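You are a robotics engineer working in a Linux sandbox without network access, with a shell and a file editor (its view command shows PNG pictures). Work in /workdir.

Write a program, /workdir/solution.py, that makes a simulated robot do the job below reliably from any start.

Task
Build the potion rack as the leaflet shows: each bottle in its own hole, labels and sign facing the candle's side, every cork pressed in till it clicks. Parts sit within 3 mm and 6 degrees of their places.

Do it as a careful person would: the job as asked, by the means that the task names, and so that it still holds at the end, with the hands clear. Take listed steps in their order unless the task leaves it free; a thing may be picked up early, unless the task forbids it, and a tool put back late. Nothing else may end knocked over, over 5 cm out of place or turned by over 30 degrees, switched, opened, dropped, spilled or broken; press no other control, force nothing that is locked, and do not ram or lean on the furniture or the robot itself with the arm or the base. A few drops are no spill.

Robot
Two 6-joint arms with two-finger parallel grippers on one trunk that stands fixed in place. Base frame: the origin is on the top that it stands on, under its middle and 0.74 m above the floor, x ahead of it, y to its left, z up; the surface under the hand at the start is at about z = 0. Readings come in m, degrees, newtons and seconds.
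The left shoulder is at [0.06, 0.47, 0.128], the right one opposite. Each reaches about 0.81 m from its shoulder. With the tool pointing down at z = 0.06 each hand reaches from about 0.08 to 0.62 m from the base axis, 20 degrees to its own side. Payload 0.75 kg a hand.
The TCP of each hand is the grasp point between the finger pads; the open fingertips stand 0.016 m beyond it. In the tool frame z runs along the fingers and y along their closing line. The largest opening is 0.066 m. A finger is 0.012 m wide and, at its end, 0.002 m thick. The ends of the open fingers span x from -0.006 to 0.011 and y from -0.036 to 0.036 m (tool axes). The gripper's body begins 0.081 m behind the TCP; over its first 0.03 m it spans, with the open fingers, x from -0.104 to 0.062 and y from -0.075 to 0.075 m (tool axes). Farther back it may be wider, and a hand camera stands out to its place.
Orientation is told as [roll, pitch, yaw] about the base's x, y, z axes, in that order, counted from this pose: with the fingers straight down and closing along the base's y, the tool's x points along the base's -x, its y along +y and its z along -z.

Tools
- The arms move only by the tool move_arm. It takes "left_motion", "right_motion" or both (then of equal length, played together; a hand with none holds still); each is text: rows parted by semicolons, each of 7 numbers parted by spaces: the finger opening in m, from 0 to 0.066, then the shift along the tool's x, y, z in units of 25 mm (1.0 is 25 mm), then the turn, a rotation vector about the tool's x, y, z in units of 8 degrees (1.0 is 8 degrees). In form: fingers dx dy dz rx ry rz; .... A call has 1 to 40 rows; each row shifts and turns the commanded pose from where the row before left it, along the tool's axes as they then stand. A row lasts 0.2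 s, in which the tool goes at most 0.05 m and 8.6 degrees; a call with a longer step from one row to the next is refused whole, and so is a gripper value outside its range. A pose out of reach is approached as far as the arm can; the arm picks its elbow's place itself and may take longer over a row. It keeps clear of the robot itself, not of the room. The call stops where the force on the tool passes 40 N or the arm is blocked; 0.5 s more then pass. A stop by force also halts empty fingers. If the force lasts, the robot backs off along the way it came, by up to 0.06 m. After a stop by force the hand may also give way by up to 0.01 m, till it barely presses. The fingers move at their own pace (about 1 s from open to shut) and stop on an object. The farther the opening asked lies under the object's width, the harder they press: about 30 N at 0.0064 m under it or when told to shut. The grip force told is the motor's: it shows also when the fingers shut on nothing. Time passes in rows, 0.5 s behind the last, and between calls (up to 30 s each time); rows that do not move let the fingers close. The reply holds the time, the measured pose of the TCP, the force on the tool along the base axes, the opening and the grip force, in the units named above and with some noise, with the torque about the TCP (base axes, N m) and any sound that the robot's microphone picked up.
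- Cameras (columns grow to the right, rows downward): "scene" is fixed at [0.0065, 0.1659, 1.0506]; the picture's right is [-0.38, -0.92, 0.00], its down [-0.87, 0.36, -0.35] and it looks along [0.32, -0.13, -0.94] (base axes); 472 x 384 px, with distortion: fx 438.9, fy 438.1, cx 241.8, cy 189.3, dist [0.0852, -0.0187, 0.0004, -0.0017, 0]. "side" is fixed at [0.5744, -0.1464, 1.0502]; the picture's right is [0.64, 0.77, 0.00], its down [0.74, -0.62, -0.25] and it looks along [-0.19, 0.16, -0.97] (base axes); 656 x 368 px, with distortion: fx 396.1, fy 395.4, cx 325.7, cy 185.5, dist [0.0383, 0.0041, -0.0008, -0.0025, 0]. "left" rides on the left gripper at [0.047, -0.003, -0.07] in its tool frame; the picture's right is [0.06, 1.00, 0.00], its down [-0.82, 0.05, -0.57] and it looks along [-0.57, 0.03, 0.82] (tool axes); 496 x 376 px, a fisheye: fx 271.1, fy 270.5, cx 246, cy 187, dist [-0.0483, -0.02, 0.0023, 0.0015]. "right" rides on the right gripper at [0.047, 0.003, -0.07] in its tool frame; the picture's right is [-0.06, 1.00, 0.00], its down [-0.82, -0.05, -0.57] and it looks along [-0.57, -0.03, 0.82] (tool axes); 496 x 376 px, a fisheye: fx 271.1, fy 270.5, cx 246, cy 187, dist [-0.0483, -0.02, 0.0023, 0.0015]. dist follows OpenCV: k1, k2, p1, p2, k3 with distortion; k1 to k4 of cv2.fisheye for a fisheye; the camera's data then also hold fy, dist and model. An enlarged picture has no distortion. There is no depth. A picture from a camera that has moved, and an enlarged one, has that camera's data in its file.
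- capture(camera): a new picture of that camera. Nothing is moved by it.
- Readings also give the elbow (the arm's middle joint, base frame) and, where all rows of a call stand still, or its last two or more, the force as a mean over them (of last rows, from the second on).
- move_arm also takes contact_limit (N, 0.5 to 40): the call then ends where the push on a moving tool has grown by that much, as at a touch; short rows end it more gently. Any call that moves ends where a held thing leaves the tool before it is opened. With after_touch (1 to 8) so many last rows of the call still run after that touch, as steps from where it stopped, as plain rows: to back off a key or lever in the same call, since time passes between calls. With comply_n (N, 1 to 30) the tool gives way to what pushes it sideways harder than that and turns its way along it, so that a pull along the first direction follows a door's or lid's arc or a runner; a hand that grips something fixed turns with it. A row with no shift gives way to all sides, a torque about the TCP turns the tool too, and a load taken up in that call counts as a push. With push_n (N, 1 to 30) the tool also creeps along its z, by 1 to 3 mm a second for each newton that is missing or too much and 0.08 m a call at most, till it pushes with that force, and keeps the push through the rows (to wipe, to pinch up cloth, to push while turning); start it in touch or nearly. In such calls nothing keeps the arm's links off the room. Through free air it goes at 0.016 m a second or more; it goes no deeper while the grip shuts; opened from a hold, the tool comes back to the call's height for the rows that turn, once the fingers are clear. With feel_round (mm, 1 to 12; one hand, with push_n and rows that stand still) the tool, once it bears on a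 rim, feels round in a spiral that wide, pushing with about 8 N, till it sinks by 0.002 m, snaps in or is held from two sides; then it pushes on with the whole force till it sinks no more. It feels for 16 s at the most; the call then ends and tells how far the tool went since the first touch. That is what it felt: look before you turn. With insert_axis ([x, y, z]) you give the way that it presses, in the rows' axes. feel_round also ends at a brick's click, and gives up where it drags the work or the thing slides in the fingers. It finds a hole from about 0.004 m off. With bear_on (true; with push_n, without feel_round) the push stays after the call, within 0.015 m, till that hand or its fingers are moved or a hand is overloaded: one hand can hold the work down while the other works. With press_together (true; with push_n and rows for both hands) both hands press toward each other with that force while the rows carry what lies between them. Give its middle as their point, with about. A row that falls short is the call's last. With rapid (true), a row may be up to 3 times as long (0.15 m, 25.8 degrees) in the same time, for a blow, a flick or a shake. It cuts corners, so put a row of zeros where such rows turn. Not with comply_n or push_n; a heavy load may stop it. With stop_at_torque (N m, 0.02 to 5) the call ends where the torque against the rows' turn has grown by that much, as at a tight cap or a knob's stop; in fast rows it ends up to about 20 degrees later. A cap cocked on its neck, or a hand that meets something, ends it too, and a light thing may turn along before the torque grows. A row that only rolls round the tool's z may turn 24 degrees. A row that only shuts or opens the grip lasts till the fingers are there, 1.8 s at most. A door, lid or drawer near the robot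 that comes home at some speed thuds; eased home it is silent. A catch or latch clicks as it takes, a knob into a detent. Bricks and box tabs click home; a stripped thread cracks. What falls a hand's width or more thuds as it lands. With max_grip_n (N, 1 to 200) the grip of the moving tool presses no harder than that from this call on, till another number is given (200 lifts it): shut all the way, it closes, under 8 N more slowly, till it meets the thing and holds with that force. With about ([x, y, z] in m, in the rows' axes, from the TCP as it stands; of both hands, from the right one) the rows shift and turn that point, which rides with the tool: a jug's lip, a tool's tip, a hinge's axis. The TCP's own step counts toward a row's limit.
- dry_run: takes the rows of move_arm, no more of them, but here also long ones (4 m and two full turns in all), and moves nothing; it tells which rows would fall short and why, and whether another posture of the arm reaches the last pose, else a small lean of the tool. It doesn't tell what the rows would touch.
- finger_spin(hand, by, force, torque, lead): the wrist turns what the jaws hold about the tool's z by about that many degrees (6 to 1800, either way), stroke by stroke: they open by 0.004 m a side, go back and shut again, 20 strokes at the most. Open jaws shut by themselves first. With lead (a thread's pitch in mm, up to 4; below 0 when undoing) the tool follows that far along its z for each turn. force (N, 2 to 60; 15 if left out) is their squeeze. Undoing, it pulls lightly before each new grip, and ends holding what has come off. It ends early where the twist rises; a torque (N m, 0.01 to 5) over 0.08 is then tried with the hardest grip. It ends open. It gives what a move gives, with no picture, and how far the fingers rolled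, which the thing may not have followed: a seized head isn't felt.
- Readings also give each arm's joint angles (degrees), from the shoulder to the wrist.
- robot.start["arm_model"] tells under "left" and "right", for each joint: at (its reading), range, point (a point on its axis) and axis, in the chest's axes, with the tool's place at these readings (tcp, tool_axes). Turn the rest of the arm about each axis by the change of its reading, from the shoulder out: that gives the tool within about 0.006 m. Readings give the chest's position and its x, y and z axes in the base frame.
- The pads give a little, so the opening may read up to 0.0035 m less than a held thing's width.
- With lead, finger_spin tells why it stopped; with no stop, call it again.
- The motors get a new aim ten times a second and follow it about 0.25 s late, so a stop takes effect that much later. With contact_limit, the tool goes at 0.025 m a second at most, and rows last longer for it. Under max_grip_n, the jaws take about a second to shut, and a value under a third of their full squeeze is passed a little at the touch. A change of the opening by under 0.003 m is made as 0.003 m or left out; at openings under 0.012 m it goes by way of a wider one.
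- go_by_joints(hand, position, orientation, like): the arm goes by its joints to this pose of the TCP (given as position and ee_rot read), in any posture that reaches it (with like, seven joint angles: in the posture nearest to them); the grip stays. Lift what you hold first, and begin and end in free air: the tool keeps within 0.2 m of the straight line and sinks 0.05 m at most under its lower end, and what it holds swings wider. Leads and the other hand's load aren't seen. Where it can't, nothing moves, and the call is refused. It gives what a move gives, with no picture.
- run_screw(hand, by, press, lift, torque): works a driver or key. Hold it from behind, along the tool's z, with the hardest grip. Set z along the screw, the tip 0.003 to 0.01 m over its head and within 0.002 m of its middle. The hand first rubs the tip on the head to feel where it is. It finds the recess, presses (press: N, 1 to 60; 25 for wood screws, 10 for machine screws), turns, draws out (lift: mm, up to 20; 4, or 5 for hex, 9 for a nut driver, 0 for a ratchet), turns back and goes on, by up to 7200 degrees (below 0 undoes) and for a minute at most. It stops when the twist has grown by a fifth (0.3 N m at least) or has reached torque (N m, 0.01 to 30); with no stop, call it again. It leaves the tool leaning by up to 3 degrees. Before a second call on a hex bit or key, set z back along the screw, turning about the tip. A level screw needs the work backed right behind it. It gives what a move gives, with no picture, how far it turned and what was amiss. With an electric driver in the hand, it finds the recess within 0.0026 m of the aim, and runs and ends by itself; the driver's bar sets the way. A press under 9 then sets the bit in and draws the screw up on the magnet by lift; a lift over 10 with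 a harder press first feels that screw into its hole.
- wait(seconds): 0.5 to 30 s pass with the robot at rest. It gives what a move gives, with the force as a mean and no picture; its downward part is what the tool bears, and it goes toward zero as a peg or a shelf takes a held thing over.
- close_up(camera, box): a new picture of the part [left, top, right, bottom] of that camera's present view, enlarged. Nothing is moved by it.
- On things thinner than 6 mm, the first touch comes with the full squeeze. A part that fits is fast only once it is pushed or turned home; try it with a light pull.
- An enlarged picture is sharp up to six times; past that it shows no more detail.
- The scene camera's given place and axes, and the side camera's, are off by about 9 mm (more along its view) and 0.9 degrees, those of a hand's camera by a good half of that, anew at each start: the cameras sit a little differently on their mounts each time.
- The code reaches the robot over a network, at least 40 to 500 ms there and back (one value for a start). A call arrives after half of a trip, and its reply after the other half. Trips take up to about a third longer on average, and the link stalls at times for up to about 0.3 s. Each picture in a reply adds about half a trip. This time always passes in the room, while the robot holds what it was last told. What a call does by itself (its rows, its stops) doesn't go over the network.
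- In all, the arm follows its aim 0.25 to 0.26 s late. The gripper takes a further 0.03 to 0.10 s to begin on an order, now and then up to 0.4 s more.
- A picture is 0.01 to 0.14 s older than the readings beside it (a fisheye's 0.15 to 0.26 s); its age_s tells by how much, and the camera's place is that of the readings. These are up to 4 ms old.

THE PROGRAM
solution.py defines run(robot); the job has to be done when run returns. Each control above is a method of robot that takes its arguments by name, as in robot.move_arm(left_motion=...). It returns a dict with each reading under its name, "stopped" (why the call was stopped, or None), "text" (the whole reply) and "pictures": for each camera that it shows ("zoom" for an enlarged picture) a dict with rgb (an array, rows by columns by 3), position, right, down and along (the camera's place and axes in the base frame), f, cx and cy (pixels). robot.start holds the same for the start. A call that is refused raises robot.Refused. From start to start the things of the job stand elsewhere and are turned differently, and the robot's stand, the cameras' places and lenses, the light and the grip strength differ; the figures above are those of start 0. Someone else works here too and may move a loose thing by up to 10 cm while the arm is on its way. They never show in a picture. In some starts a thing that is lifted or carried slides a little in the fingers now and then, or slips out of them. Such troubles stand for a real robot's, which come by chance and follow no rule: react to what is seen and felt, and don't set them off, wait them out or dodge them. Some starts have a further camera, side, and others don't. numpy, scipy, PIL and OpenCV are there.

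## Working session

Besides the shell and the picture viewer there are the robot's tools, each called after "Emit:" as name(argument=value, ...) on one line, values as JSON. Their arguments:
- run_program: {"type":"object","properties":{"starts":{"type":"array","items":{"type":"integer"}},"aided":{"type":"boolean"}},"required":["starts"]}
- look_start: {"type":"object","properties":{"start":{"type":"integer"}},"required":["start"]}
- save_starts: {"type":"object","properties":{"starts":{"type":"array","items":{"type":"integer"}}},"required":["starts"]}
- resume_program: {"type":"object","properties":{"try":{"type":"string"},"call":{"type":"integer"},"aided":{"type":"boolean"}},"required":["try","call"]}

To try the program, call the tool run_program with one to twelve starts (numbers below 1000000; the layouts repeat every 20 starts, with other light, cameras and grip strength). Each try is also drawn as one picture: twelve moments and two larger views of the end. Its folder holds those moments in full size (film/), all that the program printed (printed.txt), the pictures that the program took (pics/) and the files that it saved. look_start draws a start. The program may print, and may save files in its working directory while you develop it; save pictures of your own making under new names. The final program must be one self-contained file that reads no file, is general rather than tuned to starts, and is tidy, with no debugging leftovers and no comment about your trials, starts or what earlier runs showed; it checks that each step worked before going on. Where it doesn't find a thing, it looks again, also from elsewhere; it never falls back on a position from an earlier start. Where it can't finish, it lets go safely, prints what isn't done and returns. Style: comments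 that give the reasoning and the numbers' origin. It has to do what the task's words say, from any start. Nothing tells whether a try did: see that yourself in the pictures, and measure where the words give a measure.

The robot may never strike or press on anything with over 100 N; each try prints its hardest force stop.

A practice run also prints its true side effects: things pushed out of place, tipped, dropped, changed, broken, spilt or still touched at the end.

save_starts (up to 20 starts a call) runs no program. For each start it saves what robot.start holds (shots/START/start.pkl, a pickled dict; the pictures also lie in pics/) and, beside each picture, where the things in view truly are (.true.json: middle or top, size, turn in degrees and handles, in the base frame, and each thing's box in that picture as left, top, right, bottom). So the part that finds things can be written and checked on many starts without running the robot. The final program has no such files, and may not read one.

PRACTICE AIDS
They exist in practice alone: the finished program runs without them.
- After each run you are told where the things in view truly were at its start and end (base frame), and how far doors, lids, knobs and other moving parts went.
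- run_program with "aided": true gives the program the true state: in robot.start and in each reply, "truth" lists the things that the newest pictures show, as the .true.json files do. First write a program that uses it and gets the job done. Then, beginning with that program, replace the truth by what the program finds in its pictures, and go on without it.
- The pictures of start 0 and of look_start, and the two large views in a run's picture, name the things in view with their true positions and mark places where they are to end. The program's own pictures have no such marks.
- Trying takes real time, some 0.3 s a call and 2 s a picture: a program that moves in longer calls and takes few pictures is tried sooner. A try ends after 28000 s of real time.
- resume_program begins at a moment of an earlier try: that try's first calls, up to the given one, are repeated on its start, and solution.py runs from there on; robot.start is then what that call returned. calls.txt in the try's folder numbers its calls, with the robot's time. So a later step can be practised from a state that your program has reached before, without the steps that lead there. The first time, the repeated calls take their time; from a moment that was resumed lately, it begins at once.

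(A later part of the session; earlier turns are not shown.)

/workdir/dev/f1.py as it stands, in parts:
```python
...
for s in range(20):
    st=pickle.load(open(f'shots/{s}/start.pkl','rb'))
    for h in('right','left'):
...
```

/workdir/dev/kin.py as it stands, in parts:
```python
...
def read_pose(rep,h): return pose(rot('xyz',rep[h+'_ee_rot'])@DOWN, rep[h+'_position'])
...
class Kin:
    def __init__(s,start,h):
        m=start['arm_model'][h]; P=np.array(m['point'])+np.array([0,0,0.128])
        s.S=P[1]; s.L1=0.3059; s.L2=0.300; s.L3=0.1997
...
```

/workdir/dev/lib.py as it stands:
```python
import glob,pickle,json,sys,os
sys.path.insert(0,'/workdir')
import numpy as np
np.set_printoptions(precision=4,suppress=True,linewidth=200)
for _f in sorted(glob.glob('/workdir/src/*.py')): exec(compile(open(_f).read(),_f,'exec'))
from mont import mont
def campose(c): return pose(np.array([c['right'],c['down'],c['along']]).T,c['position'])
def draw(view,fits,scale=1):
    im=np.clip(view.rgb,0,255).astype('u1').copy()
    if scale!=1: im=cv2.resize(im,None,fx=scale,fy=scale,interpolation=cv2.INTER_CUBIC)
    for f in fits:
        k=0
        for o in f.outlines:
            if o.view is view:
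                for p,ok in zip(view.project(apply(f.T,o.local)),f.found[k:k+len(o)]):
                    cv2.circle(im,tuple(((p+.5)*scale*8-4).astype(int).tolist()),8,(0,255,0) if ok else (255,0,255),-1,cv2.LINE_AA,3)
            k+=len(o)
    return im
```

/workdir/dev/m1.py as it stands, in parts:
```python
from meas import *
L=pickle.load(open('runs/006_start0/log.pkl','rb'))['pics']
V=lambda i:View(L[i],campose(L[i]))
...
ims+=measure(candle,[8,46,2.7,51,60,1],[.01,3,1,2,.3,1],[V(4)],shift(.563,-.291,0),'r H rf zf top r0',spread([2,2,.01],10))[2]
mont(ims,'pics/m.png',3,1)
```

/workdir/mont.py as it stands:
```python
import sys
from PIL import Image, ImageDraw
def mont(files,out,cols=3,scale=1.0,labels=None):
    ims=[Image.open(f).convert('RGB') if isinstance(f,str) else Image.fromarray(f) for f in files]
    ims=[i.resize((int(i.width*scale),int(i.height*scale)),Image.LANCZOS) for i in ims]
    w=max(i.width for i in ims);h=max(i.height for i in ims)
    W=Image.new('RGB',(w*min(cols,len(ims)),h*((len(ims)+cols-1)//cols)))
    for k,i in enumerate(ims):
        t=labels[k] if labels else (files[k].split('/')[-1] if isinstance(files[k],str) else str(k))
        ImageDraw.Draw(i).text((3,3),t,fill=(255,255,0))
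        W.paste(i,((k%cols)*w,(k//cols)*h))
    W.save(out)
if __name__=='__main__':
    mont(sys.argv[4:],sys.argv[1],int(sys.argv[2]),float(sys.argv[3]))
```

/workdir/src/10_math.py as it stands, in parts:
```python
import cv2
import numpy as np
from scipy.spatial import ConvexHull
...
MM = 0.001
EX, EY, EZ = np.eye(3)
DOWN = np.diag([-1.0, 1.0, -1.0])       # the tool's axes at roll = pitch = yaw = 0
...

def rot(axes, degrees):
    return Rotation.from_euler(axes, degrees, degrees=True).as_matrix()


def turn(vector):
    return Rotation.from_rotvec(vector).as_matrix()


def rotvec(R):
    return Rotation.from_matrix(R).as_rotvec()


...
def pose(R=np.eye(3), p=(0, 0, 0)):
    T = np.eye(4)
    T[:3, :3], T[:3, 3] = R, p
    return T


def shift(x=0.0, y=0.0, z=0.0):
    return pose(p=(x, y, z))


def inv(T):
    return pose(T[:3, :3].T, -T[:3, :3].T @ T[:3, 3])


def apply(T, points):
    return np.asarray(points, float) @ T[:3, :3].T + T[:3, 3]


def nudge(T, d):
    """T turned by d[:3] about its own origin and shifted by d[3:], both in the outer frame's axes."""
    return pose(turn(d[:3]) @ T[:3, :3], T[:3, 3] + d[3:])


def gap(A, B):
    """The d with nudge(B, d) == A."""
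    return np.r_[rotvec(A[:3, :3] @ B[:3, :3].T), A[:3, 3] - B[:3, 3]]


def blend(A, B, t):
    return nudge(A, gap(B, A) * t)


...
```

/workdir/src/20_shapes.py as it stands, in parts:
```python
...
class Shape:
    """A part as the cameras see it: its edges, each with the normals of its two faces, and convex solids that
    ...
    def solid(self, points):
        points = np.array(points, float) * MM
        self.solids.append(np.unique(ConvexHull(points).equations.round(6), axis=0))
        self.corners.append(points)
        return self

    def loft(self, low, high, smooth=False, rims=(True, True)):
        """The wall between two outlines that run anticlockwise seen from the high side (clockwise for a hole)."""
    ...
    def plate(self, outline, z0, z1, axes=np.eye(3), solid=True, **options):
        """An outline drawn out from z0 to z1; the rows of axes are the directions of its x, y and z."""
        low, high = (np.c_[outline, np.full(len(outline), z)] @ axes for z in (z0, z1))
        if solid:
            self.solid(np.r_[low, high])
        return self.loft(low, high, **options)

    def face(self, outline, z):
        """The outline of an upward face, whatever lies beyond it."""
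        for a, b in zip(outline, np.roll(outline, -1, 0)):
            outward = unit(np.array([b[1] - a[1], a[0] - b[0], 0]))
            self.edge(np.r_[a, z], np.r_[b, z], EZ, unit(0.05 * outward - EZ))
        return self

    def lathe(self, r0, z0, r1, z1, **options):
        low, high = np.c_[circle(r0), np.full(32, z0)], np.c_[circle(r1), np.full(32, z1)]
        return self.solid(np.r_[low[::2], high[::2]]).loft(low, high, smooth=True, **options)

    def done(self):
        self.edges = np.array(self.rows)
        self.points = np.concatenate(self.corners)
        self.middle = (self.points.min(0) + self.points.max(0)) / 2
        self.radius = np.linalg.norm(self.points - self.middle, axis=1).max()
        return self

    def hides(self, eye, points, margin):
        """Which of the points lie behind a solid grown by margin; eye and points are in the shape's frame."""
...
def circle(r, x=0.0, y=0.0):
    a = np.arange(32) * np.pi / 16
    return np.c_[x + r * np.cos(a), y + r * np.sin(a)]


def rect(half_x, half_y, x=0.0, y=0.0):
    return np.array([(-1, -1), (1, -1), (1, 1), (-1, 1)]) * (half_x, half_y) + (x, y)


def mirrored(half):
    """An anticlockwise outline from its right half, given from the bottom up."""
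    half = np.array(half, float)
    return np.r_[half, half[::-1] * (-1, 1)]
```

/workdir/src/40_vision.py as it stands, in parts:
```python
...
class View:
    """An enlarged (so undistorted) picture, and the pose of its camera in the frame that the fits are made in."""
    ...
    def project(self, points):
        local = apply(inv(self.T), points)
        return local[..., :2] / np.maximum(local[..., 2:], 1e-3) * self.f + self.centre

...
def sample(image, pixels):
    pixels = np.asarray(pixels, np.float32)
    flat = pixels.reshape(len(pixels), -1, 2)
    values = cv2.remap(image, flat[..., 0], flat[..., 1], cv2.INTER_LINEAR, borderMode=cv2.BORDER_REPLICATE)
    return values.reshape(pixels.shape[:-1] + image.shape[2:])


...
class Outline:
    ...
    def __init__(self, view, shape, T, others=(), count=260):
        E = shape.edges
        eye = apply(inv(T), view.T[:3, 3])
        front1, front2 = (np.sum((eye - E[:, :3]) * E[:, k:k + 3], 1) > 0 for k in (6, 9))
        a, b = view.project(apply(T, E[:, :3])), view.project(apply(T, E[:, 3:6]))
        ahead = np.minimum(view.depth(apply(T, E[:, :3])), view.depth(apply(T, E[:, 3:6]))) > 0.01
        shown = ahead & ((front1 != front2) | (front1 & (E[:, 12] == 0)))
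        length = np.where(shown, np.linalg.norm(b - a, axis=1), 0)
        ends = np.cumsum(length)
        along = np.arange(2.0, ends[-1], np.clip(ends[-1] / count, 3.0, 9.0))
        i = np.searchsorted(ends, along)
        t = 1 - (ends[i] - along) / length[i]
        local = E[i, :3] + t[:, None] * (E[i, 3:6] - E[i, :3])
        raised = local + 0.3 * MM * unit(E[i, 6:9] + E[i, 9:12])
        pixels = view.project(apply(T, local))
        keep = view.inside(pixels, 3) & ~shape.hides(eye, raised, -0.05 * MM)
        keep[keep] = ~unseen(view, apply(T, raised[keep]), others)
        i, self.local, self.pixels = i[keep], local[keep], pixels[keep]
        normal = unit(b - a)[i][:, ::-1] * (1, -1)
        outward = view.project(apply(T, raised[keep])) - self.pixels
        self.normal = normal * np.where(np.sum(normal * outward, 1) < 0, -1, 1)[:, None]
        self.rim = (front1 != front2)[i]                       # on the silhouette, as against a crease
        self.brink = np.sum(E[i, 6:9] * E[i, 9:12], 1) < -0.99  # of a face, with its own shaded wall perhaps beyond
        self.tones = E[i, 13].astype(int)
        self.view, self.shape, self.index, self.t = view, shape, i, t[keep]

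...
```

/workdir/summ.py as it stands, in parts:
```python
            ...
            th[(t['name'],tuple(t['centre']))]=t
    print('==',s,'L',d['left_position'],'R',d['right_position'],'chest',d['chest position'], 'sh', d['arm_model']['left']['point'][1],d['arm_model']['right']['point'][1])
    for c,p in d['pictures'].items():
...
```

Emit:
run_program(starts=[0], aided=true)

```text
start 0: the program ran to its end; ended at 516 s after 170 calls; force stops 0; side effects: none; picture: runs/009_start0/film.png
truly, at the start (base frame, m): rack end middle [0.46, 0.275, 0.069], turned -90.0 degrees; rack end middle [0.46, -0.305, 0.069], turned -90.0 degrees; holed shelf middle [0.237, -0.015, 0.018], turned -90.0 degrees; potion bottle middle [0.574, 0.299, 0.033], turned -45.0 degrees; potion bottle middle [0.211, -0.394, 0.033], turned -139.0 degrees; potion bottle middle [0.264, 0.26, 0.041], turned 153.0 degrees; potion bottle middle [0.486, -0.163, 0.041], turned -86.0 degrees; potions sign middle [0.47, -0.015, 0.027], turned -90.0 degrees; resin candle middle [0.563, -0.291, 0.03], turned 22.0 degrees; cork stopper middle [0.171, -0.088, 0.01], turned 13.0 degrees; cork stopper middle [0.219, -0.275, 0.018], turned 14.0 degrees; cork stopper middle [0.374, 0.2, 0.018], turned 121.0 degrees; cork stopper middle [0.305, -0.228, 0.018], turned 58.0 degrees; potion rack plinth middle [0.335, -0.015, 0.015], turned -90.0 degrees; potion project board middle [0.355, -0.015, 0.008], turned -90.0 degrees; potion leaflet middle [0.616, -0.015, 0.133], turned -90.0 degrees
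truly, at the end (base frame, m): rack end middle [0.46, 0.275, 0.069], turned -90.0 degrees; rack end middle [0.46, -0.305, 0.069], turned -90.0 degrees; holed shelf middle [0.237, -0.015, 0.018], turned -90.0 degrees; potion bottle middle [0.574, 0.299, 0.033], turned -45.0 degrees; potion bottle middle [0.211, -0.394, 0.033], turned -139.0 degrees; potion bottle middle [0.264, 0.26, 0.041], turned 153.0 degrees; potion bottle middle [0.486, -0.163, 0.041], turned -86.0 degrees; potions sign middle [0.47, -0.015, 0.027], turned -90.0 degrees; resin candle middle [0.563, -0.291, 0.03], turned 22.0 degrees; cork stopper middle [0.171, -0.088, 0.01], turned 13.0 degrees; cork stopper middle [0.219, -0.275, 0.018], turned 14.0 degrees; cork stopper middle [0.374, 0.2, 0.018], turned 121.0 degrees; cork stopper middle [0.305, -0.228, 0.018], turned 58.0 degrees; potion rack plinth middle [0.335, -0.015, 0.015], turned -90.0 degrees; potion project board middle [0.355, -0.015, 0.008], turned -90.0 degrees; purple t-shirt middle [0.333, 0.479, 0.032], its own corners (two of the hem, then the upper outer ends) [[0.254, 0.475, 0.001], [0.326, 0.483, 0.001], [0.382, 0.381, 0.001], [0.278, 0.556, 0.001]], the middle of its top edge [0.417, 0.457, 0.005], 20% lying open
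1 left q [-42.  98. 101.   0.  88. -42.] lag [ 0.06  0.9   0.41  0.12  0.06 -0.05] err mm [ 1.9 -2.6 -1.9] F [3.7, -3.5, 2.7] 0.066 None
cart 0 mm mean [ 0.  -0.9 -2.5] sd [0.6  0.44 0.96] lag [ 0.02  0.31 -0.02  0.14 -0.14  0.08] sd [0.07 0.07 0.18 0.02 0.13 0.07] creep [0.36 0.25 0.75]
cart 0.004 mm mean [-0.5 -0.9 -4.9] sd [0.77 0.46 2.31] lag [-0.05  0.55 -0.11  0.15 -0.07 -0.03] sd [0.11 0.34 0.1  0.03 0.08 0.13] creep [0.29 0.31 0.68]
cartslow 0 mm mean [-1.  -0.7 -6.7] sd [0.38 0.35 0.85] lag [-0.13  0.82 -0.05  0.18 -0.13 -0.16] sd [0.02 0.1  0.12 0.02 0.06 0.03] creep [0.11 0.32 0.4 ]
cartslow 0.004 mm mean [-0.7 -0.4 -5.1] sd [0.63 0.55 2.76] lag [-0.1   0.71  0.08  0.16 -0.22 -0.12] sd [0.09 0.32 0.09 0.02 0.1  0.09] creep [0.19 0.21 0.73]
joint 0 mm mean [-2.1 -0.  -1.1] sd [0.6  0.57 0.63] lag [-0.17  0.06 -0.13 -0.09 -0.17 -0.15] sd [0.09 0.1  0.25 0.16 0.23 0.23] creep [0.19 0.4  0.76]
joint 0.004 mm mean [-1.9 -0.2 -1.2] sd [0.24 0.7  0.59] lag [-0.13  0.09 -0.11 -0.14 -0.2  -0.25] sd [0.08 0.14 0.27 0.13 0.25 0.1 ] creep [0.12 0.44 0.84]
jointease 0 mm mean [-1.6  0.3 -1.3] sd [0.66 0.77 0.8 ] lag [-0.13  0.21  0.08 -0.13 -0.29 -0.15] sd [0.08 0.16 0.26 0.12 0.16 0.07] creep [0.09 0.44 0.78]
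jointease 0.004 mm mean [-0.2  1.4 -0.3] sd [0.48 0.42 0.56] lag [-0.14  0.46  0.66  0.02 -0.6  -0.11] sd [0.06 0.07 0.11 0.09 0.13 0.17] creep [0.29 0.32 0.85]
jointfast 0 mm mean [0.  1.8 0.6] sd [1.06 0.84 0.65] lag [-0.1   0.55  0.97 -0.08 -0.89 -0.02] sd [0.15 0.23 0.37 0.13 0.22 0.26] creep [0.36 0.51 1.22]
jointfast 0.004 mm mean [-0.8  3.1  0.4] sd [0.54 0.81 0.87] lag [-0.29  0.62  1.05 -0.08 -0.85 -0.2 ] sd [0.11 0.16 0.22 0.06 0.19 0.15] creep [0.17 0.47 0.93]
dither1 0 mm mean [-0.3  0.3 -9.7] sd [0.38 0.59 0.96] lag [-0.07  1.72  0.77  0.05 -0.81 -0.12] sd [0.06 0.09 0.18 0.06 0.18 0.09] creep [0.19 0.28 0.44]
dither1 0.004 mm mean [ 0.6  0.4 -9.7] sd [0.75 0.62 2.08] lag [ 0.04  1.81  0.91 -0.01 -0.8  -0.03] sd [0.1  0.26 0.2  0.03 0.23 0.08] creep [0.21 0.24 0.19]
dither2 0 mm mean [-0.8 -0.6 -9.9] sd [0.65 0.83 0.82] lag [ 0.06  1.43  0.27 -0.21 -0.42  0.11] sd [0.07 0.22 0.39 0.09 0.3  0.22] creep [0.13 0.1  0.15]
dither2 0.004 mm mean [ -1.3  -2.1 -10.9] sd [0.35 0.65 1.06] lag [ 0.17  1.03 -0.57 -0.31  0.3   0.22] sd [0.07 0.13 0.29 0.11 0.34 0.2 ] creep [0.15 0.22 0.25]
```

```bash
cd /workdir && python - <<'E'
import sys; sys.path.insert(0,'dev')
from lib import *
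import kin
st=pickle.load(open('shots/0/start.pkl','rb'))
for h in('left','right'): print(h,st['arm_model'][h]['range'],st['arm_model'][h]['at'],st['arm_model'][h]['point'][1])
for s in range(0,20,3):
    st=pickle.load(open(f'shots/{s}/start.pkl','rb')); print(s,st['chest position'],st['arm_model']['left']['point'][1],st['arm_model']['right']['point'][1],st['arm_model']['right']['tcp'],st['right_position'])
L=pickle.load(open('runs/006_start0/log.pkl','rb'))['pics']
ims=[]
for i,ax in((9,0),(11,1)):
    c=L[i]; o='left' if c['cam']=='right' else 'right'; T=kin.read_pose(c['rep'],o); v=View(c,campose(c))
    xs=np.arange(-150,150,.5); zs=np.arange(-260,40,.5); P=np.zeros((len(zs),len(xs),3)); P[...,ax]=xs[None]; P[...,2]=zs[:,None]
    im=sample(v.rgb,v.project(apply(T,P*MM))); im=np.clip(im*1.6,0,255).astype('u1')
    for a in range(-150,150,25): cv2.line(im,(2*(a+150),0),(2*(a+150),600),(0,0,255) if a else (255,0,0)); cv2.putText(im,str(a),(2*(a+150)+2,10),0,.35,(255,255,255))
    for a in range(-250,40,25): cv2.line(im,(0,2*(a+260)),(600,2*(a+260)),(0,0,255) if a else (255,0,0)); cv2.putText(im,str(a),(0,2*(a+260)-2),0,.35,(255,255,255))
    ims.append(im)
mont(ims,'pics/m.png',2,1)
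E
```

```text
left [[-175.0, 175.0], [-104.0, 70.0], [0.0, 0.0], [2.0, 178.0], [-175.0, 175.0], [-105.0, 126.0], [-175.0, 175.0]] [51.45, 14.74, 0.0, 71.92, -0.01, 93.95, 51.36] [0.06, 0.47, 0.0]
right [[-175.0, 175.0], [-104.0, 70.0], [0.0, 0.0], [2.0, 178.0], [-175.0, 175.0], [-105.0, 126.0], [-175.0, 175.0]] [51.09, 12.66, 0.0, 74.9, -0.01, 93.18, 50.99] [0.06, -0.47, 0.0]
0 [-0.0, -0.0001, 0.1283] [0.06, 0.47, 0.0] [0.06, -0.47, 0.0] [0.3245, -0.1424, 0.0928] [0.3244, -0.1425, 0.2208]
3 [0.0001, -0.0, 0.1279] [0.06, 0.47, 0.0] [0.06, -0.47, 0.0] [0.2813, -0.07, 0.1288] [0.2812, -0.0699, 0.2567]
6 [-0.0, -0.0001, 0.1281] [0.06, 0.47, 0.0] [0.06, -0.47, 0.0] [0.2858, -0.0494, 0.1398] [0.2859, -0.0493, 0.2677]
9 [0.0001, -0.0002, 0.1278] [0.06, 0.47, 0.0] [0.06, -0.47, 0.0] [0.3314, -0.1251, 0.0918] [0.3315, -0.1251, 0.2199]
12 [-0.0001, 0.0002, 0.1281] [0.06, 0.47, 0.0] [0.06, -0.47, 0.0] [0.396, -0.4703, 0.0886] [0.3961, -0.4703, 0.2166]
15 [-0.0, -0.0, 0.128] [0.06, 0.47, 0.0] [0.06, -0.47, 0.0] [0.2891, -0.0265, 0.091] [0.2893, -0.0266, 0.219]
18 [-0.0001, -0.0001, 0.1281] [0.06, 0.47, 0.0] [0.06, -0.47, 0.0] [0.2842, -0.0588, 0.1473] [0.2842, -0.0588, 0.2754]
```

View /workdir/pics/m.png

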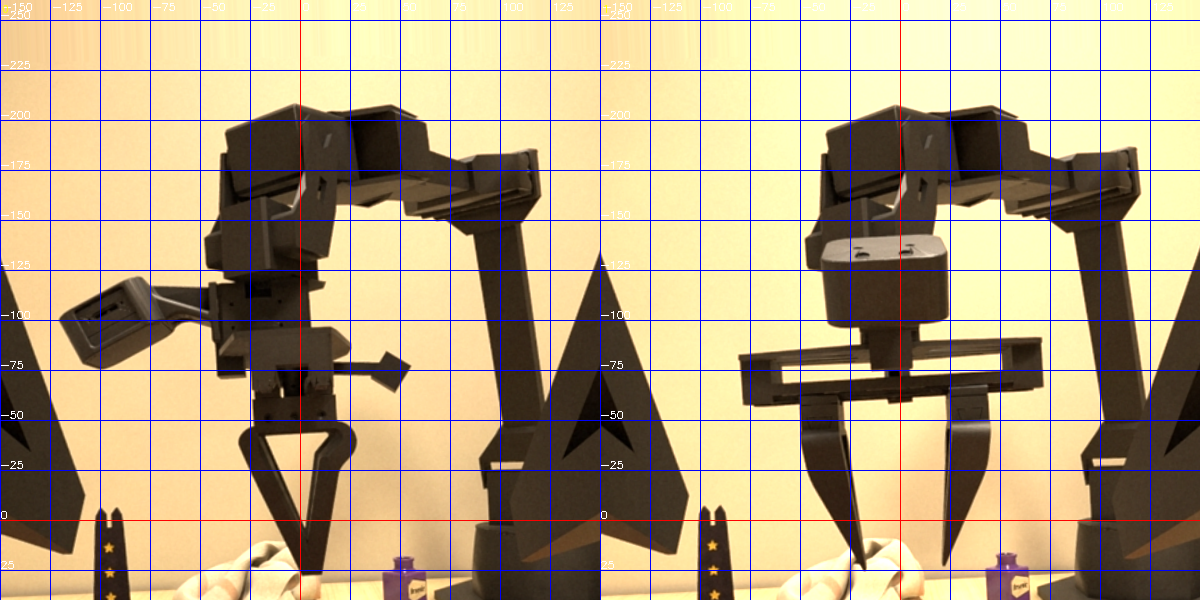

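```bash
cd /workdir && python - <<'E'
import sys; sys.path.insert(0,'dev')
from lib import *
for run,idx in(('006',range(0,11)),('007',(0,30))):
  D=pickle.load(open(f'runs/{run}_start0/log.pkl','rb'))
  for i in idx:
    c=D['pics'][i]
    if c['box'] is None: continue
    s=D['start']['pictures'][c['cam']]; K=np.array([[s['f'],0,s['cx']],[0,s['fy'],s['cy']],[0,0,1.]]); b=[int(x) for x in c['box']]
    u=lambda p:cv2.fisheye.undistortPoints(np.array([p],float),K,np.array(s['dist']))[0]
    cs=u([(b[0],b[1]),(b[2],b[1]),(b[2],b[3]),(b[0],b[3])]); mx,my=(b[0]+b[2])/2,(b[1]+b[3])/2; ms=u([(b[0],my),(b[2],my),(mx,b[1]),(mx,b[3])])
    print(b,'win',np.array([-c['cx'],-c['cy'],496-c['cx'],496-c['cy']])/c['f'],'corners',cs.min(0),cs.max(0),'mids',ms.min(0),ms.max(0))
E
```

```text
[86, 0, 411, 266] win [-0.939  -1.3449  0.9895  0.5836] corners [-0.9405 -1.1232] [0.9888 0.3601] mids [-0.7017 -0.8633] [0.7321 0.302 ]
[87, 0, 412, 275] win [-0.9304 -1.3245  0.9996  0.6054] corners [-0.9311 -1.1277] [0.9989 0.4069] mids [-0.6934 -0.8633] [0.7358 0.3393]
[114, 1, 378, 254] win [-0.7062 -1.0647  0.7073  0.3488] corners [-0.7069 -0.9983] [0.7069 0.2815] mids [-0.5499 -0.8561] [0.5499 0.2537]
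[299, 67, 379, 149] win [ 0.2003 -0.5416  0.5991 -0.1428] corners [ 0.2    -0.5415] [ 0.5989 -0.1437] mids [ 0.2054 -0.5081] [ 0.5651 -0.1484]
[199, 81, 297, 176] win [-0.1867 -0.427   0.2034 -0.0369] corners [-0.1869 -0.4234] [ 0.2033 -0.0412] mids [-0.1787 -0.417 ] [ 0.1943 -0.0407]
[222, 75, 283, 131] win [-0.1076 -0.4627  0.1605 -0.1947] corners [-0.0952 -0.4476] [ 0.1475 -0.2111] mids [-0.0923 -0.4441] [ 0.1429 -0.2105]
[226, 78, 380, 235] win [-0.0842 -0.4832  0.599   0.2   ] corners [-0.079  -0.4838] [0.5934 0.1995] mids [-0.0743 -0.4388] [0.5508 0.1828]
[144, 25, 343, 215] win [-0.4756 -0.7854  0.4491  0.1393] corners [-0.4759 -0.7576] [0.449  0.1101] mids [-0.409  -0.7013] [0.3867 0.1039]
[175, 50, 307, 174] win [-0.301  -0.5943  0.2571 -0.0362] corners [-0.3015 -0.5831] [ 0.2568 -0.0491] mids [-0.2777 -0.5643] [ 0.2368 -0.0481]
[136, 103, 342, 309] win [-0.477  -0.3508  0.4088  0.5351] corners [-0.4774 -0.3467] [0.4085 0.5306] mids [-0.4347 -0.3227] [0.3731 0.4906]
[193, 125, 286, 218] win [-0.2025 -0.2373  0.1518  0.1171] corners [-0.2026 -0.2376] [0.1519 0.1169] mids [-0.1987 -0.234 ] [0.149  0.1152]
[110, 100, 390, 300] win [-0.6082 -0.5646  0.6555  0.6991] corners [-0.6086 -0.3819] [0.6553 0.5154] mids [-0.5582 -0.3351] [0.5996 0.4486]
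[110, 100, 390, 300] win [-0.6082 -0.5646  0.6555  0.6991] corners [-0.6086 -0.3819] [0.6553 0.5154] mids [-0.5582 -0.3351] [0.5996 0.4486]
```

```bash
cd /workdir && python - <<'E'
import re
s=open('src/10_math.py').read()
s=s.replace('''def rot(axes, degrees):
    return Rotation.from_euler(axes, degrees, degrees=True).as_matrix()


def turn(vector):
    return Rotation.from_rotvec(vector).as_matrix()
''','''def rot(axes, *degrees):
    """Turns about the named axes, each as the turns before have left it."""
    R = np.eye(3)
    for axis, angle in zip(axes, degrees):
        c, s = math.cos(math.radians(angle)), math.sin(math.radians(angle))
        R = R @ (((1, 0, 0), (0, c, -s), (0, s, c)) if axis == "x" else
                 ((c, 0, s), (0, 1, 0), (-s, 0, c)) if axis == "y" else ((c, -s, 0), (s, c, 0), (0, 0, 1)))
    return R


def turn(vector):
    return cv2.Rodrigues(np.array(vector, float))[0]
''')
s=s.replace("import cv2\n","import itertools\nimport math\n\nimport cv2\n")
s+='''

def raised(T, height):
    return shift(z=height) @ T


def degrees_between(A, B):
    return np.degrees(np.linalg.norm(gap(A, B)[:3]))


def distance_between(A, B):
    return np.linalg.norm(A[:3, 3] - B[:3, 3])


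def line(A, B, step, degrees):
    """Poses from just after A up to B, no farther apart than that."""
    count = max(1, math.ceil(max(distance_between(A, B) / step, degrees_between(A, B) / degrees)))
    return [blend(A, B, (i + 1) / count) for i in range(count)]
'''
open('src/10_math.py','w').write(s)
s=open('src/40_vision.py').read()
s=s.replace("raised = local + 0.3","lifted = local + 0.3").replace("hides(eye, raised,","hides(eye, lifted,").replace("raised[keep]","lifted[keep]")
open('src/40_vision.py','w').write(s)
E
cat > src/30_parts.py <<'E'

# ------------------------------------------------------------------ the kit (mm, measured in enlarged pictures)
# Every part's frame is that of its place in the finished rack: z up, x away from the candle's side, the origin in
# the middle of the underside. The plinth's and the board's origins lie in their top faces.

def block(half_x, half_y, z0, z1, x=0.0, y=0.0):
    return np.concatenate([np.c_[rect(half_x, half_y, x, y), [z] * 4] for z in (z0, z1)])


def plinth_shape():
    s = Shape("slate").solid(block(42, 118, -13, 0))
    for outline in (rect(42, 118), rect(18.2, 3.2, 12, 97)[::-1], rect(18.2, 3.2, 12, -97)[::-1],
                    circle(8.3, -29, -62)[::-1]):
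        s.face(outline, 0)
    return s.done()


def shelf_shape():
    s = Shape("orange").face(rect(27, 108), 4)
    holes = [(3.4, -97)] + [(15.5, y) for y in (-69, -23, 23, 69)] + [(3.4, 97)]
    for half, y in holes:
        s.face(rect(15.5, half, 0, y)[::-1], 4)
    sides = [-108] + [y + k * half for half, y in holes for k in (-1, 1)] + [108]
    for a, b in zip(sides[::2], sides[1::2]):
        s.solid(block(16, (b - a) / 2, 0, 4, 0, (a + b) / 2))
    for x in (-21.25, 21.25):
        s.solid(block(5.75, 108, 0, 4, x))
    return s.done()


def upright_plate(tone, half, pieces, thickness, axes):
    """A flat part on edge, from the right half of its outline and the stretches of that which span convex pieces."""
    s, half = Shape(tone), np.array(half, float)
    s.plate(mirrored(half), -thickness / 2, thickness / 2, axes, solid=False)
    for piece in pieces:
        outline = mirrored(half[piece])
        s.solid(np.concatenate([np.c_[outline, [k * thickness / 2] * len(outline)] @ axes for k in (-1, 1)]))
    return s.done()


def end_shape(p=(18, 10, 27, 29, 15, 11, 118, 6, 123, 2.3, 117, 108)):
    tab, z1, bar, z2, foot, top, z3, prong, z4, notch, z5, z6 = p
    half = [(tab, 0), (tab, z1), (bar, z1), (bar, z2), (foot, z2), (top, z3), (prong, z4), (notch, z5), (notch, z6)]
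    return upright_plate("black", half, ([0, 1], [2, 3], [4, 5, 6]), 6, np.array([EX, EZ, -EY]))


def sign_shape(p=(92, 93.5, 1.5, 6, 100.5, 102, 108, 24, 43, 38)):
    a, b, z0, z1, c, d, e, z2, f, z3 = p
    half = [(a, 0), (b, z0), (b, z1), (c, z1), (c, z0), (d, 0), (e, 0), (e, z2), (f, z3)]
    return upright_plate("purple", half, ([0, 2], [2, 7, 8]), 4, np.array([EY, EZ, EX]))


def bottle_shape(tone, p=(15, 53, 8, 9.5, 64, 6.5, 66)):
    w, H, rn, rl, zl, rb, top = p
    s = Shape(tone).plate(rect(w, w), 0, H).lathe(rn, H, rn, zl, rims=(False, False)).lathe(rl, zl, rl, top)
    s.tone = None
    return s.face(circle(rb)[::-1], top).done()


def cork_shape(p=(6.25, 8, 9.5, 19)):
    rp, zp, rh, top = p
    return Shape().lathe(rp, 0, rp, zp, rims=(True, False)).lathe(rh, zp, rh, top).done()


def candle_shape(p=(8, 46, 1.0, 2.8, 51, 60)):
    r, H, r0, rf, zf, top = p
    s = Shape().lathe(r, 0, r, H)
    return s.lathe(r0, H, rf, zf, rims=(False, False)).lathe(rf, zf, 0.4, top, rims=(False, False)).done()


def board_shape():
    return Shape().solid(block(165, 330, -8, 0)).face(rect(165, 330), 0).done()


# A finger's sections as (z, x from, x to, y from, y to) in the tool frame, y counted from half the opening.
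FINGER = ((-81, -22, 22, 3, 24), (-48, -29, 29, 5, 24), (-20, -15.25, 14.8, 3.6, 18), (16, -2.2, 7.8, 0, 1.7))


def finger_sections(opening):
    return [[np.c_[rect((x1 - x0) / 2, (y1 - y0) / 2, (x0 + x1) / 2, side * ((y0 + y1) / 2 + opening / MM / 2)), [z] * 4]
             for z, x0, x1, y0, y1 in FINGER] for side in (1, -1)]


def fingers_shape(opening):
    s = Shape("black")
    for _, root, middle, tip in finger_sections(opening):
        s.solid(np.r_[root, middle]).solid(np.r_[middle, tip]).loft(middle, tip, rims=(False, True))
    return s.done()


PLINTH, SHELF, END, SIGN, BOARD = plinth_shape(), shelf_shape(), end_shape(), sign_shape(), board_shape()
CORK, CANDLE = cork_shape(), candle_shape()
COLOURS = ("green", "purple", "red", "blue")
BOTTLES = {colour: bottle_shape(colour) for colour in COLOURS}
BOARD_TOP, PLINTH_TOP = 8 * MM, 21 * MM
BOARD_RGB = np.array([150.0, 100.0, 60.0])
E
cat > src/50_arm.py <<'E'

# ------------------------------------------------------------------ the arms

CHEST = np.array([0, 0, 0.128])
UPPER_ARM, FOREARM, HAND = 0.3059, 0.3, 0.1997      # link lengths out of robot.start["arm_model"]
LINK = np.array([[0, 0, 1.0], [0, 1, 0], [-1, 0, 0]])
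# Joints as used here: bearing, upper arm's rise, elbow's bend, forearm's roll, wrist's bend, hand's roll. The
# limits keep some degrees inside the arm's own, and off the straight elbow and wrist, where control is lost.
LOWEST = np.array([-165, 14, 24, -150, 14, -168])
HIGHEST = np.array([165, 150, 155, 150, 120, 168])
# How far the readings may be off (degrees, mm): joint zeros, sag under the links' weight, the stand, the camera.
ERROR_SIZES = np.r_[[2.0] * 6, [1.0] * 7, 0.5, 0.5, 1.5, 10, 10, 4, [0.6] * 3, [5.0] * 3]


class Failure(Exception):
    """A step did not work; whoever catches this looks again and tries anew, or gives up."""


def camera_pose(picture):
    return pose(np.array([picture["right"], picture["down"], picture["along"]]).T, picture["position"])


class Arm:
    """One arm. The robot is told poses as its motors read them; all other poses here are true ones, got from the
    readings by way of a model of their errors."""

    def __init__(self, robot, side):
        self.robot, self.side, self.sign = robot, side, 1 if side == "left" else -1
        self.shoulder = CHEST + robot.start["arm_model"][side]["point"][1]
        self.lens = robot.start["pictures"][side]
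        self.errors, self.white = np.zeros(len(ERROR_SIZES)), np.ones(3)
        self.note(robot.start)
        self.aim, self.grip, self.lag = self.read, self.opening, np.zeros(6)
        self.given_mount = inv(self.read) @ camera_pose(self.lens)
        self.held, self.hold = None, None       # the part in the fingers, and its pose in the tool frame

    def note(self, reply):
        self.reply = reply
        self.read = pose(rot("zyx", *reply[self.side + "_ee_rot"][::-1]) @ DOWN, reply[self.side + "_position"])
        self.q = self.backward(self.read)
        self.opening, self.force = reply[self.side + "_opening"], np.array(reply[self.side + "_contact_force"])

    def forward(self, q):
        elbow, wrist = self.joints_at(q)
        R = rot("zyxyx", q[0], q[2] - q[1], *q[3:]) @ LINK
        return pose(R, wrist + HAND * R[:, 2])

    def joints_at(self, q):
        elbow = self.shoulder + UPPER_ARM * rot("zy", q[0], -q[1])[:, 0]
        return elbow, elbow + FOREARM * rot("zy", q[0], q[2] - q[1])[:, 0]

    def backward(self, T):
        x, y, z = T[:3, 3] - HAND * T[:3, 2] - self.shoulder
        cosine = (x * x + y * y + z * z - UPPER_ARM ** 2 - FOREARM ** 2) / (2 * UPPER_ARM * FOREARM)
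        bend = math.acos(max(-1, min(1, cosine)))
        rise = math.atan2(z, math.hypot(x, y)) + math.atan2(FOREARM * math.sin(bend), UPPER_ARM + FOREARM * math.cos(bend))
        q = np.degrees([math.atan2(y, x), rise, bend])
        M = rot("zy", q[0], q[2] - q[1]).T @ T[:3, :3] @ LINK.T
        wrist = math.atan2(M[1, 0], -M[2, 0]), math.acos(max(-1, min(1, M[0, 0]))), math.atan2(M[0, 1], M[0, 2])
        return np.r_[q, np.degrees(wrist)]

    def model(self, q, errors=None):
        """The tool's true pose at these joint readings. Each joint sags by the levers of the weights beyond it."""
        e = self.errors if errors is None else errors
        along, across = (self.forward(q)[:3, 2] @ rot("z", q[0]))[:2]
        upper, fore = np.cos(np.radians([q[1], q[1] - q[2]]))
        sag = [0, e[6] * upper + e[7] * fore + e[8] * along, e[9] * fore + e[10] * along, e[11] * across, e[12] * along, 0]
        R = turn(np.radians(e[13:16]))
        return pose(R, self.shoulder - R @ self.shoulder + e[16:19] * MM) @ self.forward(q + e[:6] + sag)

    def mount(self, errors=None):
        e = self.errors if errors is None else errors
        return nudge(self.given_mount, np.r_[np.radians(e[19:22]), e[22:] * MM])

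    def to_read(self, T):
        """What the robot reads when its tool truly is at T."""
        R = T
        for _ in range(3):
            R = T @ inv(self.model(self.backward(R))) @ R
        return R

    @property
    def T(self):
        return self.model(self.q)

    def play(self, aims, grip=None, **options):
        """Take the commanded pose through these, a row each. Tells why the robot stopped, if it did."""
        self.grip = self.grip if grip is None else float(np.clip(grip, 0, 0.066))
        rows = []
        for B in aims:
            for T in line(self.aim, B, 0.045, 8):
                step = inv(self.aim) @ T
                numbers = self.grip, *step[:3, 3] / 0.025, *np.degrees(rotvec(step[:3, :3])) / 8
                rows.append(" ".join(f"{x:.5f}" for x in numbers))
                self.aim = T
        for i in range(0, len(rows), 40):
            self.note(self.robot.move_arm(**{self.side + "_motion": "; ".join(rows[i:i + 40])}, **options))
            if self.reply["stopped"] or "measured one" in self.reply["text"]:
                self.aim = self.read
                return self.reply["stopped"] or "fell short"
        return None

    def sync(self):
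        """Make the commanded pose a known one: this is the only call that takes an absolute pose."""
        angles = Rotation.from_matrix(self.read[:3, :3] @ DOWN).as_euler("xyz", degrees=True)
        self.aim = self.read
        self.note(self.robot.go_by_joints(hand=self.side, position=self.read[:3, 3].tolist(), orientation=angles.tolist()))

    def move(self, T, step=0.03, grip=None, **options):
        """Go straight to a true pose, aiming beyond it by as much as the arm last lagged."""
        stopped = self.play(line(self.aim, nudge(self.to_read(T), self.lag), step, 7) + [nudge(self.to_read(T), self.lag)],
                            grip, **options)
        return stopped

    def learn_lag(self, share=1.0):
        self.lag += share * (gap(self.aim, self.read) - self.lag)

    def fingers(self, opening):
        self.play([self.aim] * 3, opening)

    def look(self, points=None, margin=0.0):
        """An enlarged picture of these points with a margin (m) round them, or of all that the camera sees."""
        lens, (height, width) = self.lens, self.lens["rgb"].shape[:2]
        box = np.array([75, 5, 420, 300])
        if points is not None:
            local = apply(inv(self.T @ self.mount()), np.reshape(points, (-1, 3)))
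            depth = np.maximum(local[:, 2:], 0.03)
            low, high = (((local[:, :2] + k * margin) / depth).clip(-1.3, 1.3) for k in (-1, 1))
            low, high = low.min(0), high.max(0)
            corners = np.array([[low, (high[0], low[1]), high, (low[0], high[1])]])
            K = np.array([[lens["f"], 0, lens["cx"]], [0, lens["fy"], lens["cy"]], [0, 0, 1.0]])
            pixels = cv2.fisheye.distortPoints(corners, K, np.array(lens["dist"], float))[0]
            box = np.r_[pixels.min(0), pixels.max(0)]
        box = np.clip(box, (0, 0, 30, 30), (width - 30, height - 30, width, height))
        box[2:] = np.maximum(box[2:], box[:2] + 30)
        picture = self.robot.close_up(camera=self.side, box=[int(x) for x in box])["pictures"]["zoom"]
        self.q = self.backward(camera_pose(picture) @ inv(self.given_mount))
        view = View(picture, self.T @ self.mount(), self.white)
        view.q, view.opening, view.picture = self.q, self.opening, picture
        return view

    def eye_on(self, point, R, distance, off=12):
        """The tool pose, turned as R, at which the camera has a point so many degrees off the tool's direction."""
        return pose(R, point - R @ (rot("y", -off)[:, 2] * distance + self.mount()[:3, 3]))
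E
cat > build.py <<'E'
import glob,sys
parts=[open(f).read() for f in sorted(glob.glob('/workdir/src/*.py'))]+[open('/workdir/dev/'+f).read() for f in sys.argv[1:]]
open('/workdir/solution.py','w').write('\n'.join(parts))
E
cat > dev/e1.py <<'E'
import pickle
def run(robot):
    L,R=Arm(robot,'left'),Arm(robot,'right'); out={'start':robot.start,'views':[]}
    for a in (L,R):
        a.sync(); a.move(pose(DOWN,[0.2,a.sign*0.33,0.24]))
    for a in (R,L):
        s=a.sign; V=[]
        def shot(p,yaw,t,roll,d,tag):
            T=a.eye_on(np.array(p),rot('zyx',s*yaw,-t,s*roll)@DOWN,d,8); q=a.backward(T)
            ok=((q>LOWEST)&(q<HIGHEST)).all()
            print(a.side,tag,T[:3,3].round(2),q.round(0),ok)
            if ok:
                r=a.play([a.forward(a.q+(q-a.q)*k/12) for k in range(1,13)]+[T])
                if r: print(r,a.reply['text'][-300:])
                v=a.look(); out['views'].append((a.side,tag,v.q,v.opening,v.picture))
        shot([0.30,s*0.06,0],0,0,0,0.36,'mid')
        shot([0.45,s*0.15,0],0,5,0,0.36,'far')
        shot([0.52,s*0.32,0],20,8,0,0.35,'farout')
        shot([0.33,s*0.33,0],0,0,0,0.35,'out')
        shot([0.16,s*0.25,0],-40,-12,0,0.35,'nearout')
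        shot([0.15,s*0.07,0],-90,0,0,0.35,'near')
        shot([0.30,s*0.03,0],-90,20,0,0.28,'c1')
        shot([0.30,s*0.03,0],-170,0,-10,0.28,'c2')
        shot([0.30,s*0.03,0],-60,40,0,0.3,'c3')
        shot([0.30,s*0.03,0],0,0,-30,0.28,'c4')
        shot([0.30,s*0.03,0],0,20,-10,0.26,'c5')
        shot([0.30,s*0.06,0],80,-5,0,0.28,'c6')
        a.fingers(0.03); v=a.look(apply(a.T,[[0,0,0.0]]),0.04); out['views'].append((a.side,'fingers',v.q,v.opening,v.picture)); a.fingers(0.066)
        shot([0.25,s*0.33,0],0,0,0,0.33,'home')
    pickle.dump(out,open('log.pkl','wb'))
E
python build.py e1.py; python -c "import solution"
```

```text
(no output)
```

Emit:
run_program(starts=[4], aided=true)

```text
start 4: the program ran to its end; ended at 88 s after 56 calls; force stops 0; side effects: none; picture: runs/010_start4/film.png
truly, at the start (base frame, m): rack end middle [0.46, 0.225, 0.069], turned -90.0 degrees; rack end middle [0.46, -0.355, 0.069], turned -90.0 degrees; holed shelf middle [0.237, -0.065, 0.018], turned -90.0 degrees; potion bottle middle [0.236, 0.254, 0.041], turned -106.0 degrees; potion bottle middle [0.295, -0.388, 0.041], turned -84.0 degrees; potion bottle middle [0.314, 0.29, 0.036], turned 29.0 degrees; potion bottle middle [0.231, -0.435, 0.015], turned -136.0 degrees; potions sign middle [0.47, -0.065, 0.027], turned -90.0 degrees; resin candle middle [0.339, -0.305, 0.038], turned 24.0 degrees; cork stopper middle [0.419, 0.298, 0.01], turned 130.0 degrees; cork stopper middle [0.398, -0.366, 0.018], turned 96.0 degrees; cork stopper middle [0.572, 0.226, 0.01], turned 41.0 degrees; cork stopper middle [0.334, -0.223, 0.018], turned -139.0 degrees; potion rack plinth middle [0.335, -0.065, 0.015], turned -90.0 degrees; potion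 project board middle [0.355, -0.065, 0.008], turned -90.0 degrees; potion leaflet middle [0.616, -0.065, 0.133], turned -90.0 degrees
truly, at the end (base frame, m): rack end middle [0.46, 0.225, 0.069], turned -90.0 degrees; rack end middle [0.46, -0.355, 0.069], turned -90.0 degrees; holed shelf middle [0.237, -0.065, 0.018], turned -90.0 degrees; potion bottle middle [0.236, 0.254, 0.041], turned -106.0 degrees; potion bottle middle [0.295, -0.388, 0.041], turned -84.0 degrees; potion bottle middle [0.314, 0.29, 0.036], turned 29.0 degrees; potion bottle middle [0.231, -0.435, 0.015], turned -136.0 degrees; potions sign middle [0.47, -0.065, 0.027], turned -90.0 degrees; resin candle middle [0.339, -0.305, 0.038], turned 24.0 degrees; cork stopper middle [0.419, 0.298, 0.01], turned 130.0 degrees; cork stopper middle [0.398, -0.366, 0.018], turned 96.0 degrees; cork stopper middle [0.572, 0.226, 0.01], turned 41.0 degrees; cork stopper middle [0.334, -0.223, 0.018], turned -139.0 degrees; purple t-shirt middle [0.333, 0.429, 0.032], its own corners (two of the hem, then the upper outer ends) [[0.254, 0.425, 0.001], [0.326, 0.433, 0.001], [0.382, 0.331, 0.001], [0.278, 0.506, 0.001]], the middle of its top edge [0.417, 0.407, 0.005], 20% lying open; cotton napkin middle [0.354, -0.538, 0.023], its own corners [[0.36, -0.548, 0.001], [0.314, -0.634, 0.001], [0.379, -0.564, 0.001], [0.401, -0.416, 0.001]], 21% lying open; potion rack plinth middle [0.335, -0.065, 0.015], turned -90.0 degrees
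right mid [ 0.3  -0.06  0.29] [ 60.  50.  25.   0. 115.  60.] True
right far [ 0.42 -0.15  0.28] [ 43.  51.  28.  -4. 109.  41.] True
right farout [ 0.48 -0.31  0.27] [23. 63. 49. -6. 98. 42.] True
right out [ 0.33 -0.33  0.28] [27. 89. 81.  0. 98. 27.] True
right nearout [ 0.21 -0.22  0.27] [ 58.  84.  77.   4. 108.  19.] True
right near [ 0.15 -0.07  0.28] [ 77.  68.  55.   0. 103. -13.] True
right c1 [ 0.3  -0.09  0.2 ] [ 52.  72.  78.  13.  68. -41.] True
right c2 [0.3  0.01 0.2 ] [  65.   26.    0.   -3.  125. -107.] False
right c3 [ 0.23 -0.15  0.18] [ 62. 100. 119.  -3.  31.   4.] True
right c4 [ 0.31 -0.14  0.18] [43. 80. 95. 26. 56. 32.] True
right c5 [ 0.25 -0.07  0.18] [ 72.  72.  83. -17.  64.  76.] True
right c6 [ 0.3  -0.09  0.21] [ 56.  63.  62.   3.  87. 136.] True
right home [ 0.25 -0.33  0.26] [ 36. 102.  96.   0.  95.  36.] True
left mid [0.3  0.06 0.29] [-60.  49.  23.   0. 115. -60.] False
left far [0.42 0.15 0.29] [-43.  50.  27.   4. 110. -41.] True
left farout [0.48 0.31 0.27] [-23.  63.  49.   6.  98. -42.] True
left out [0.33 0.33 0.28] [-27.  89.  81.   0.  98. -27.] True
left nearout [0.2  0.21 0.27] [-58.  84.  77.  -4. 108. -19.] True
left near [0.15 0.07 0.28] [-77.  68.  55.   0. 103.  13.] True
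left c1 [0.3  0.09 0.2 ] [-52.  72.  79. -13.  68.  41.] True
left c2 [ 0.3  -0.01  0.2 ] [-65.  26.   0.   3. 125. 107.] False
left c3 [0.23 0.15 0.18] [-63. 100. 119.   3.  31.  -5.] True
left c4 [0.31 0.13 0.18] [-43.  80.  95. -26.  56. -32.] True
left c5 [0.25 0.06 0.18] [-72.  72.  83.  17.  64. -76.] True
left c6 [0.3  0.09 0.21] [ -56.   62.   61.   -3.   87. -136.] True
left home [0.25 0.33 0.26] [-36. 102.  96.   0.  96. -36.] True
```

```bash
cd /workdir && python - <<'E'
import sys; sys.path.insert(0,'dev')
from lib import *
D=pickle.load(open('runs/010_start4/log.pkl','rb'))
V=[v for v in D['views'] if v[0]=='right']; print(V[0][4]['f'],V[0][4]['cx'],V[0][4]['cy'])
mont([v[4]['rgb'] for v in V[:12]],'pics/m.png',4,0.7,[v[1] for v in V])
E
```

```text
237.9 244.1 313.5
```

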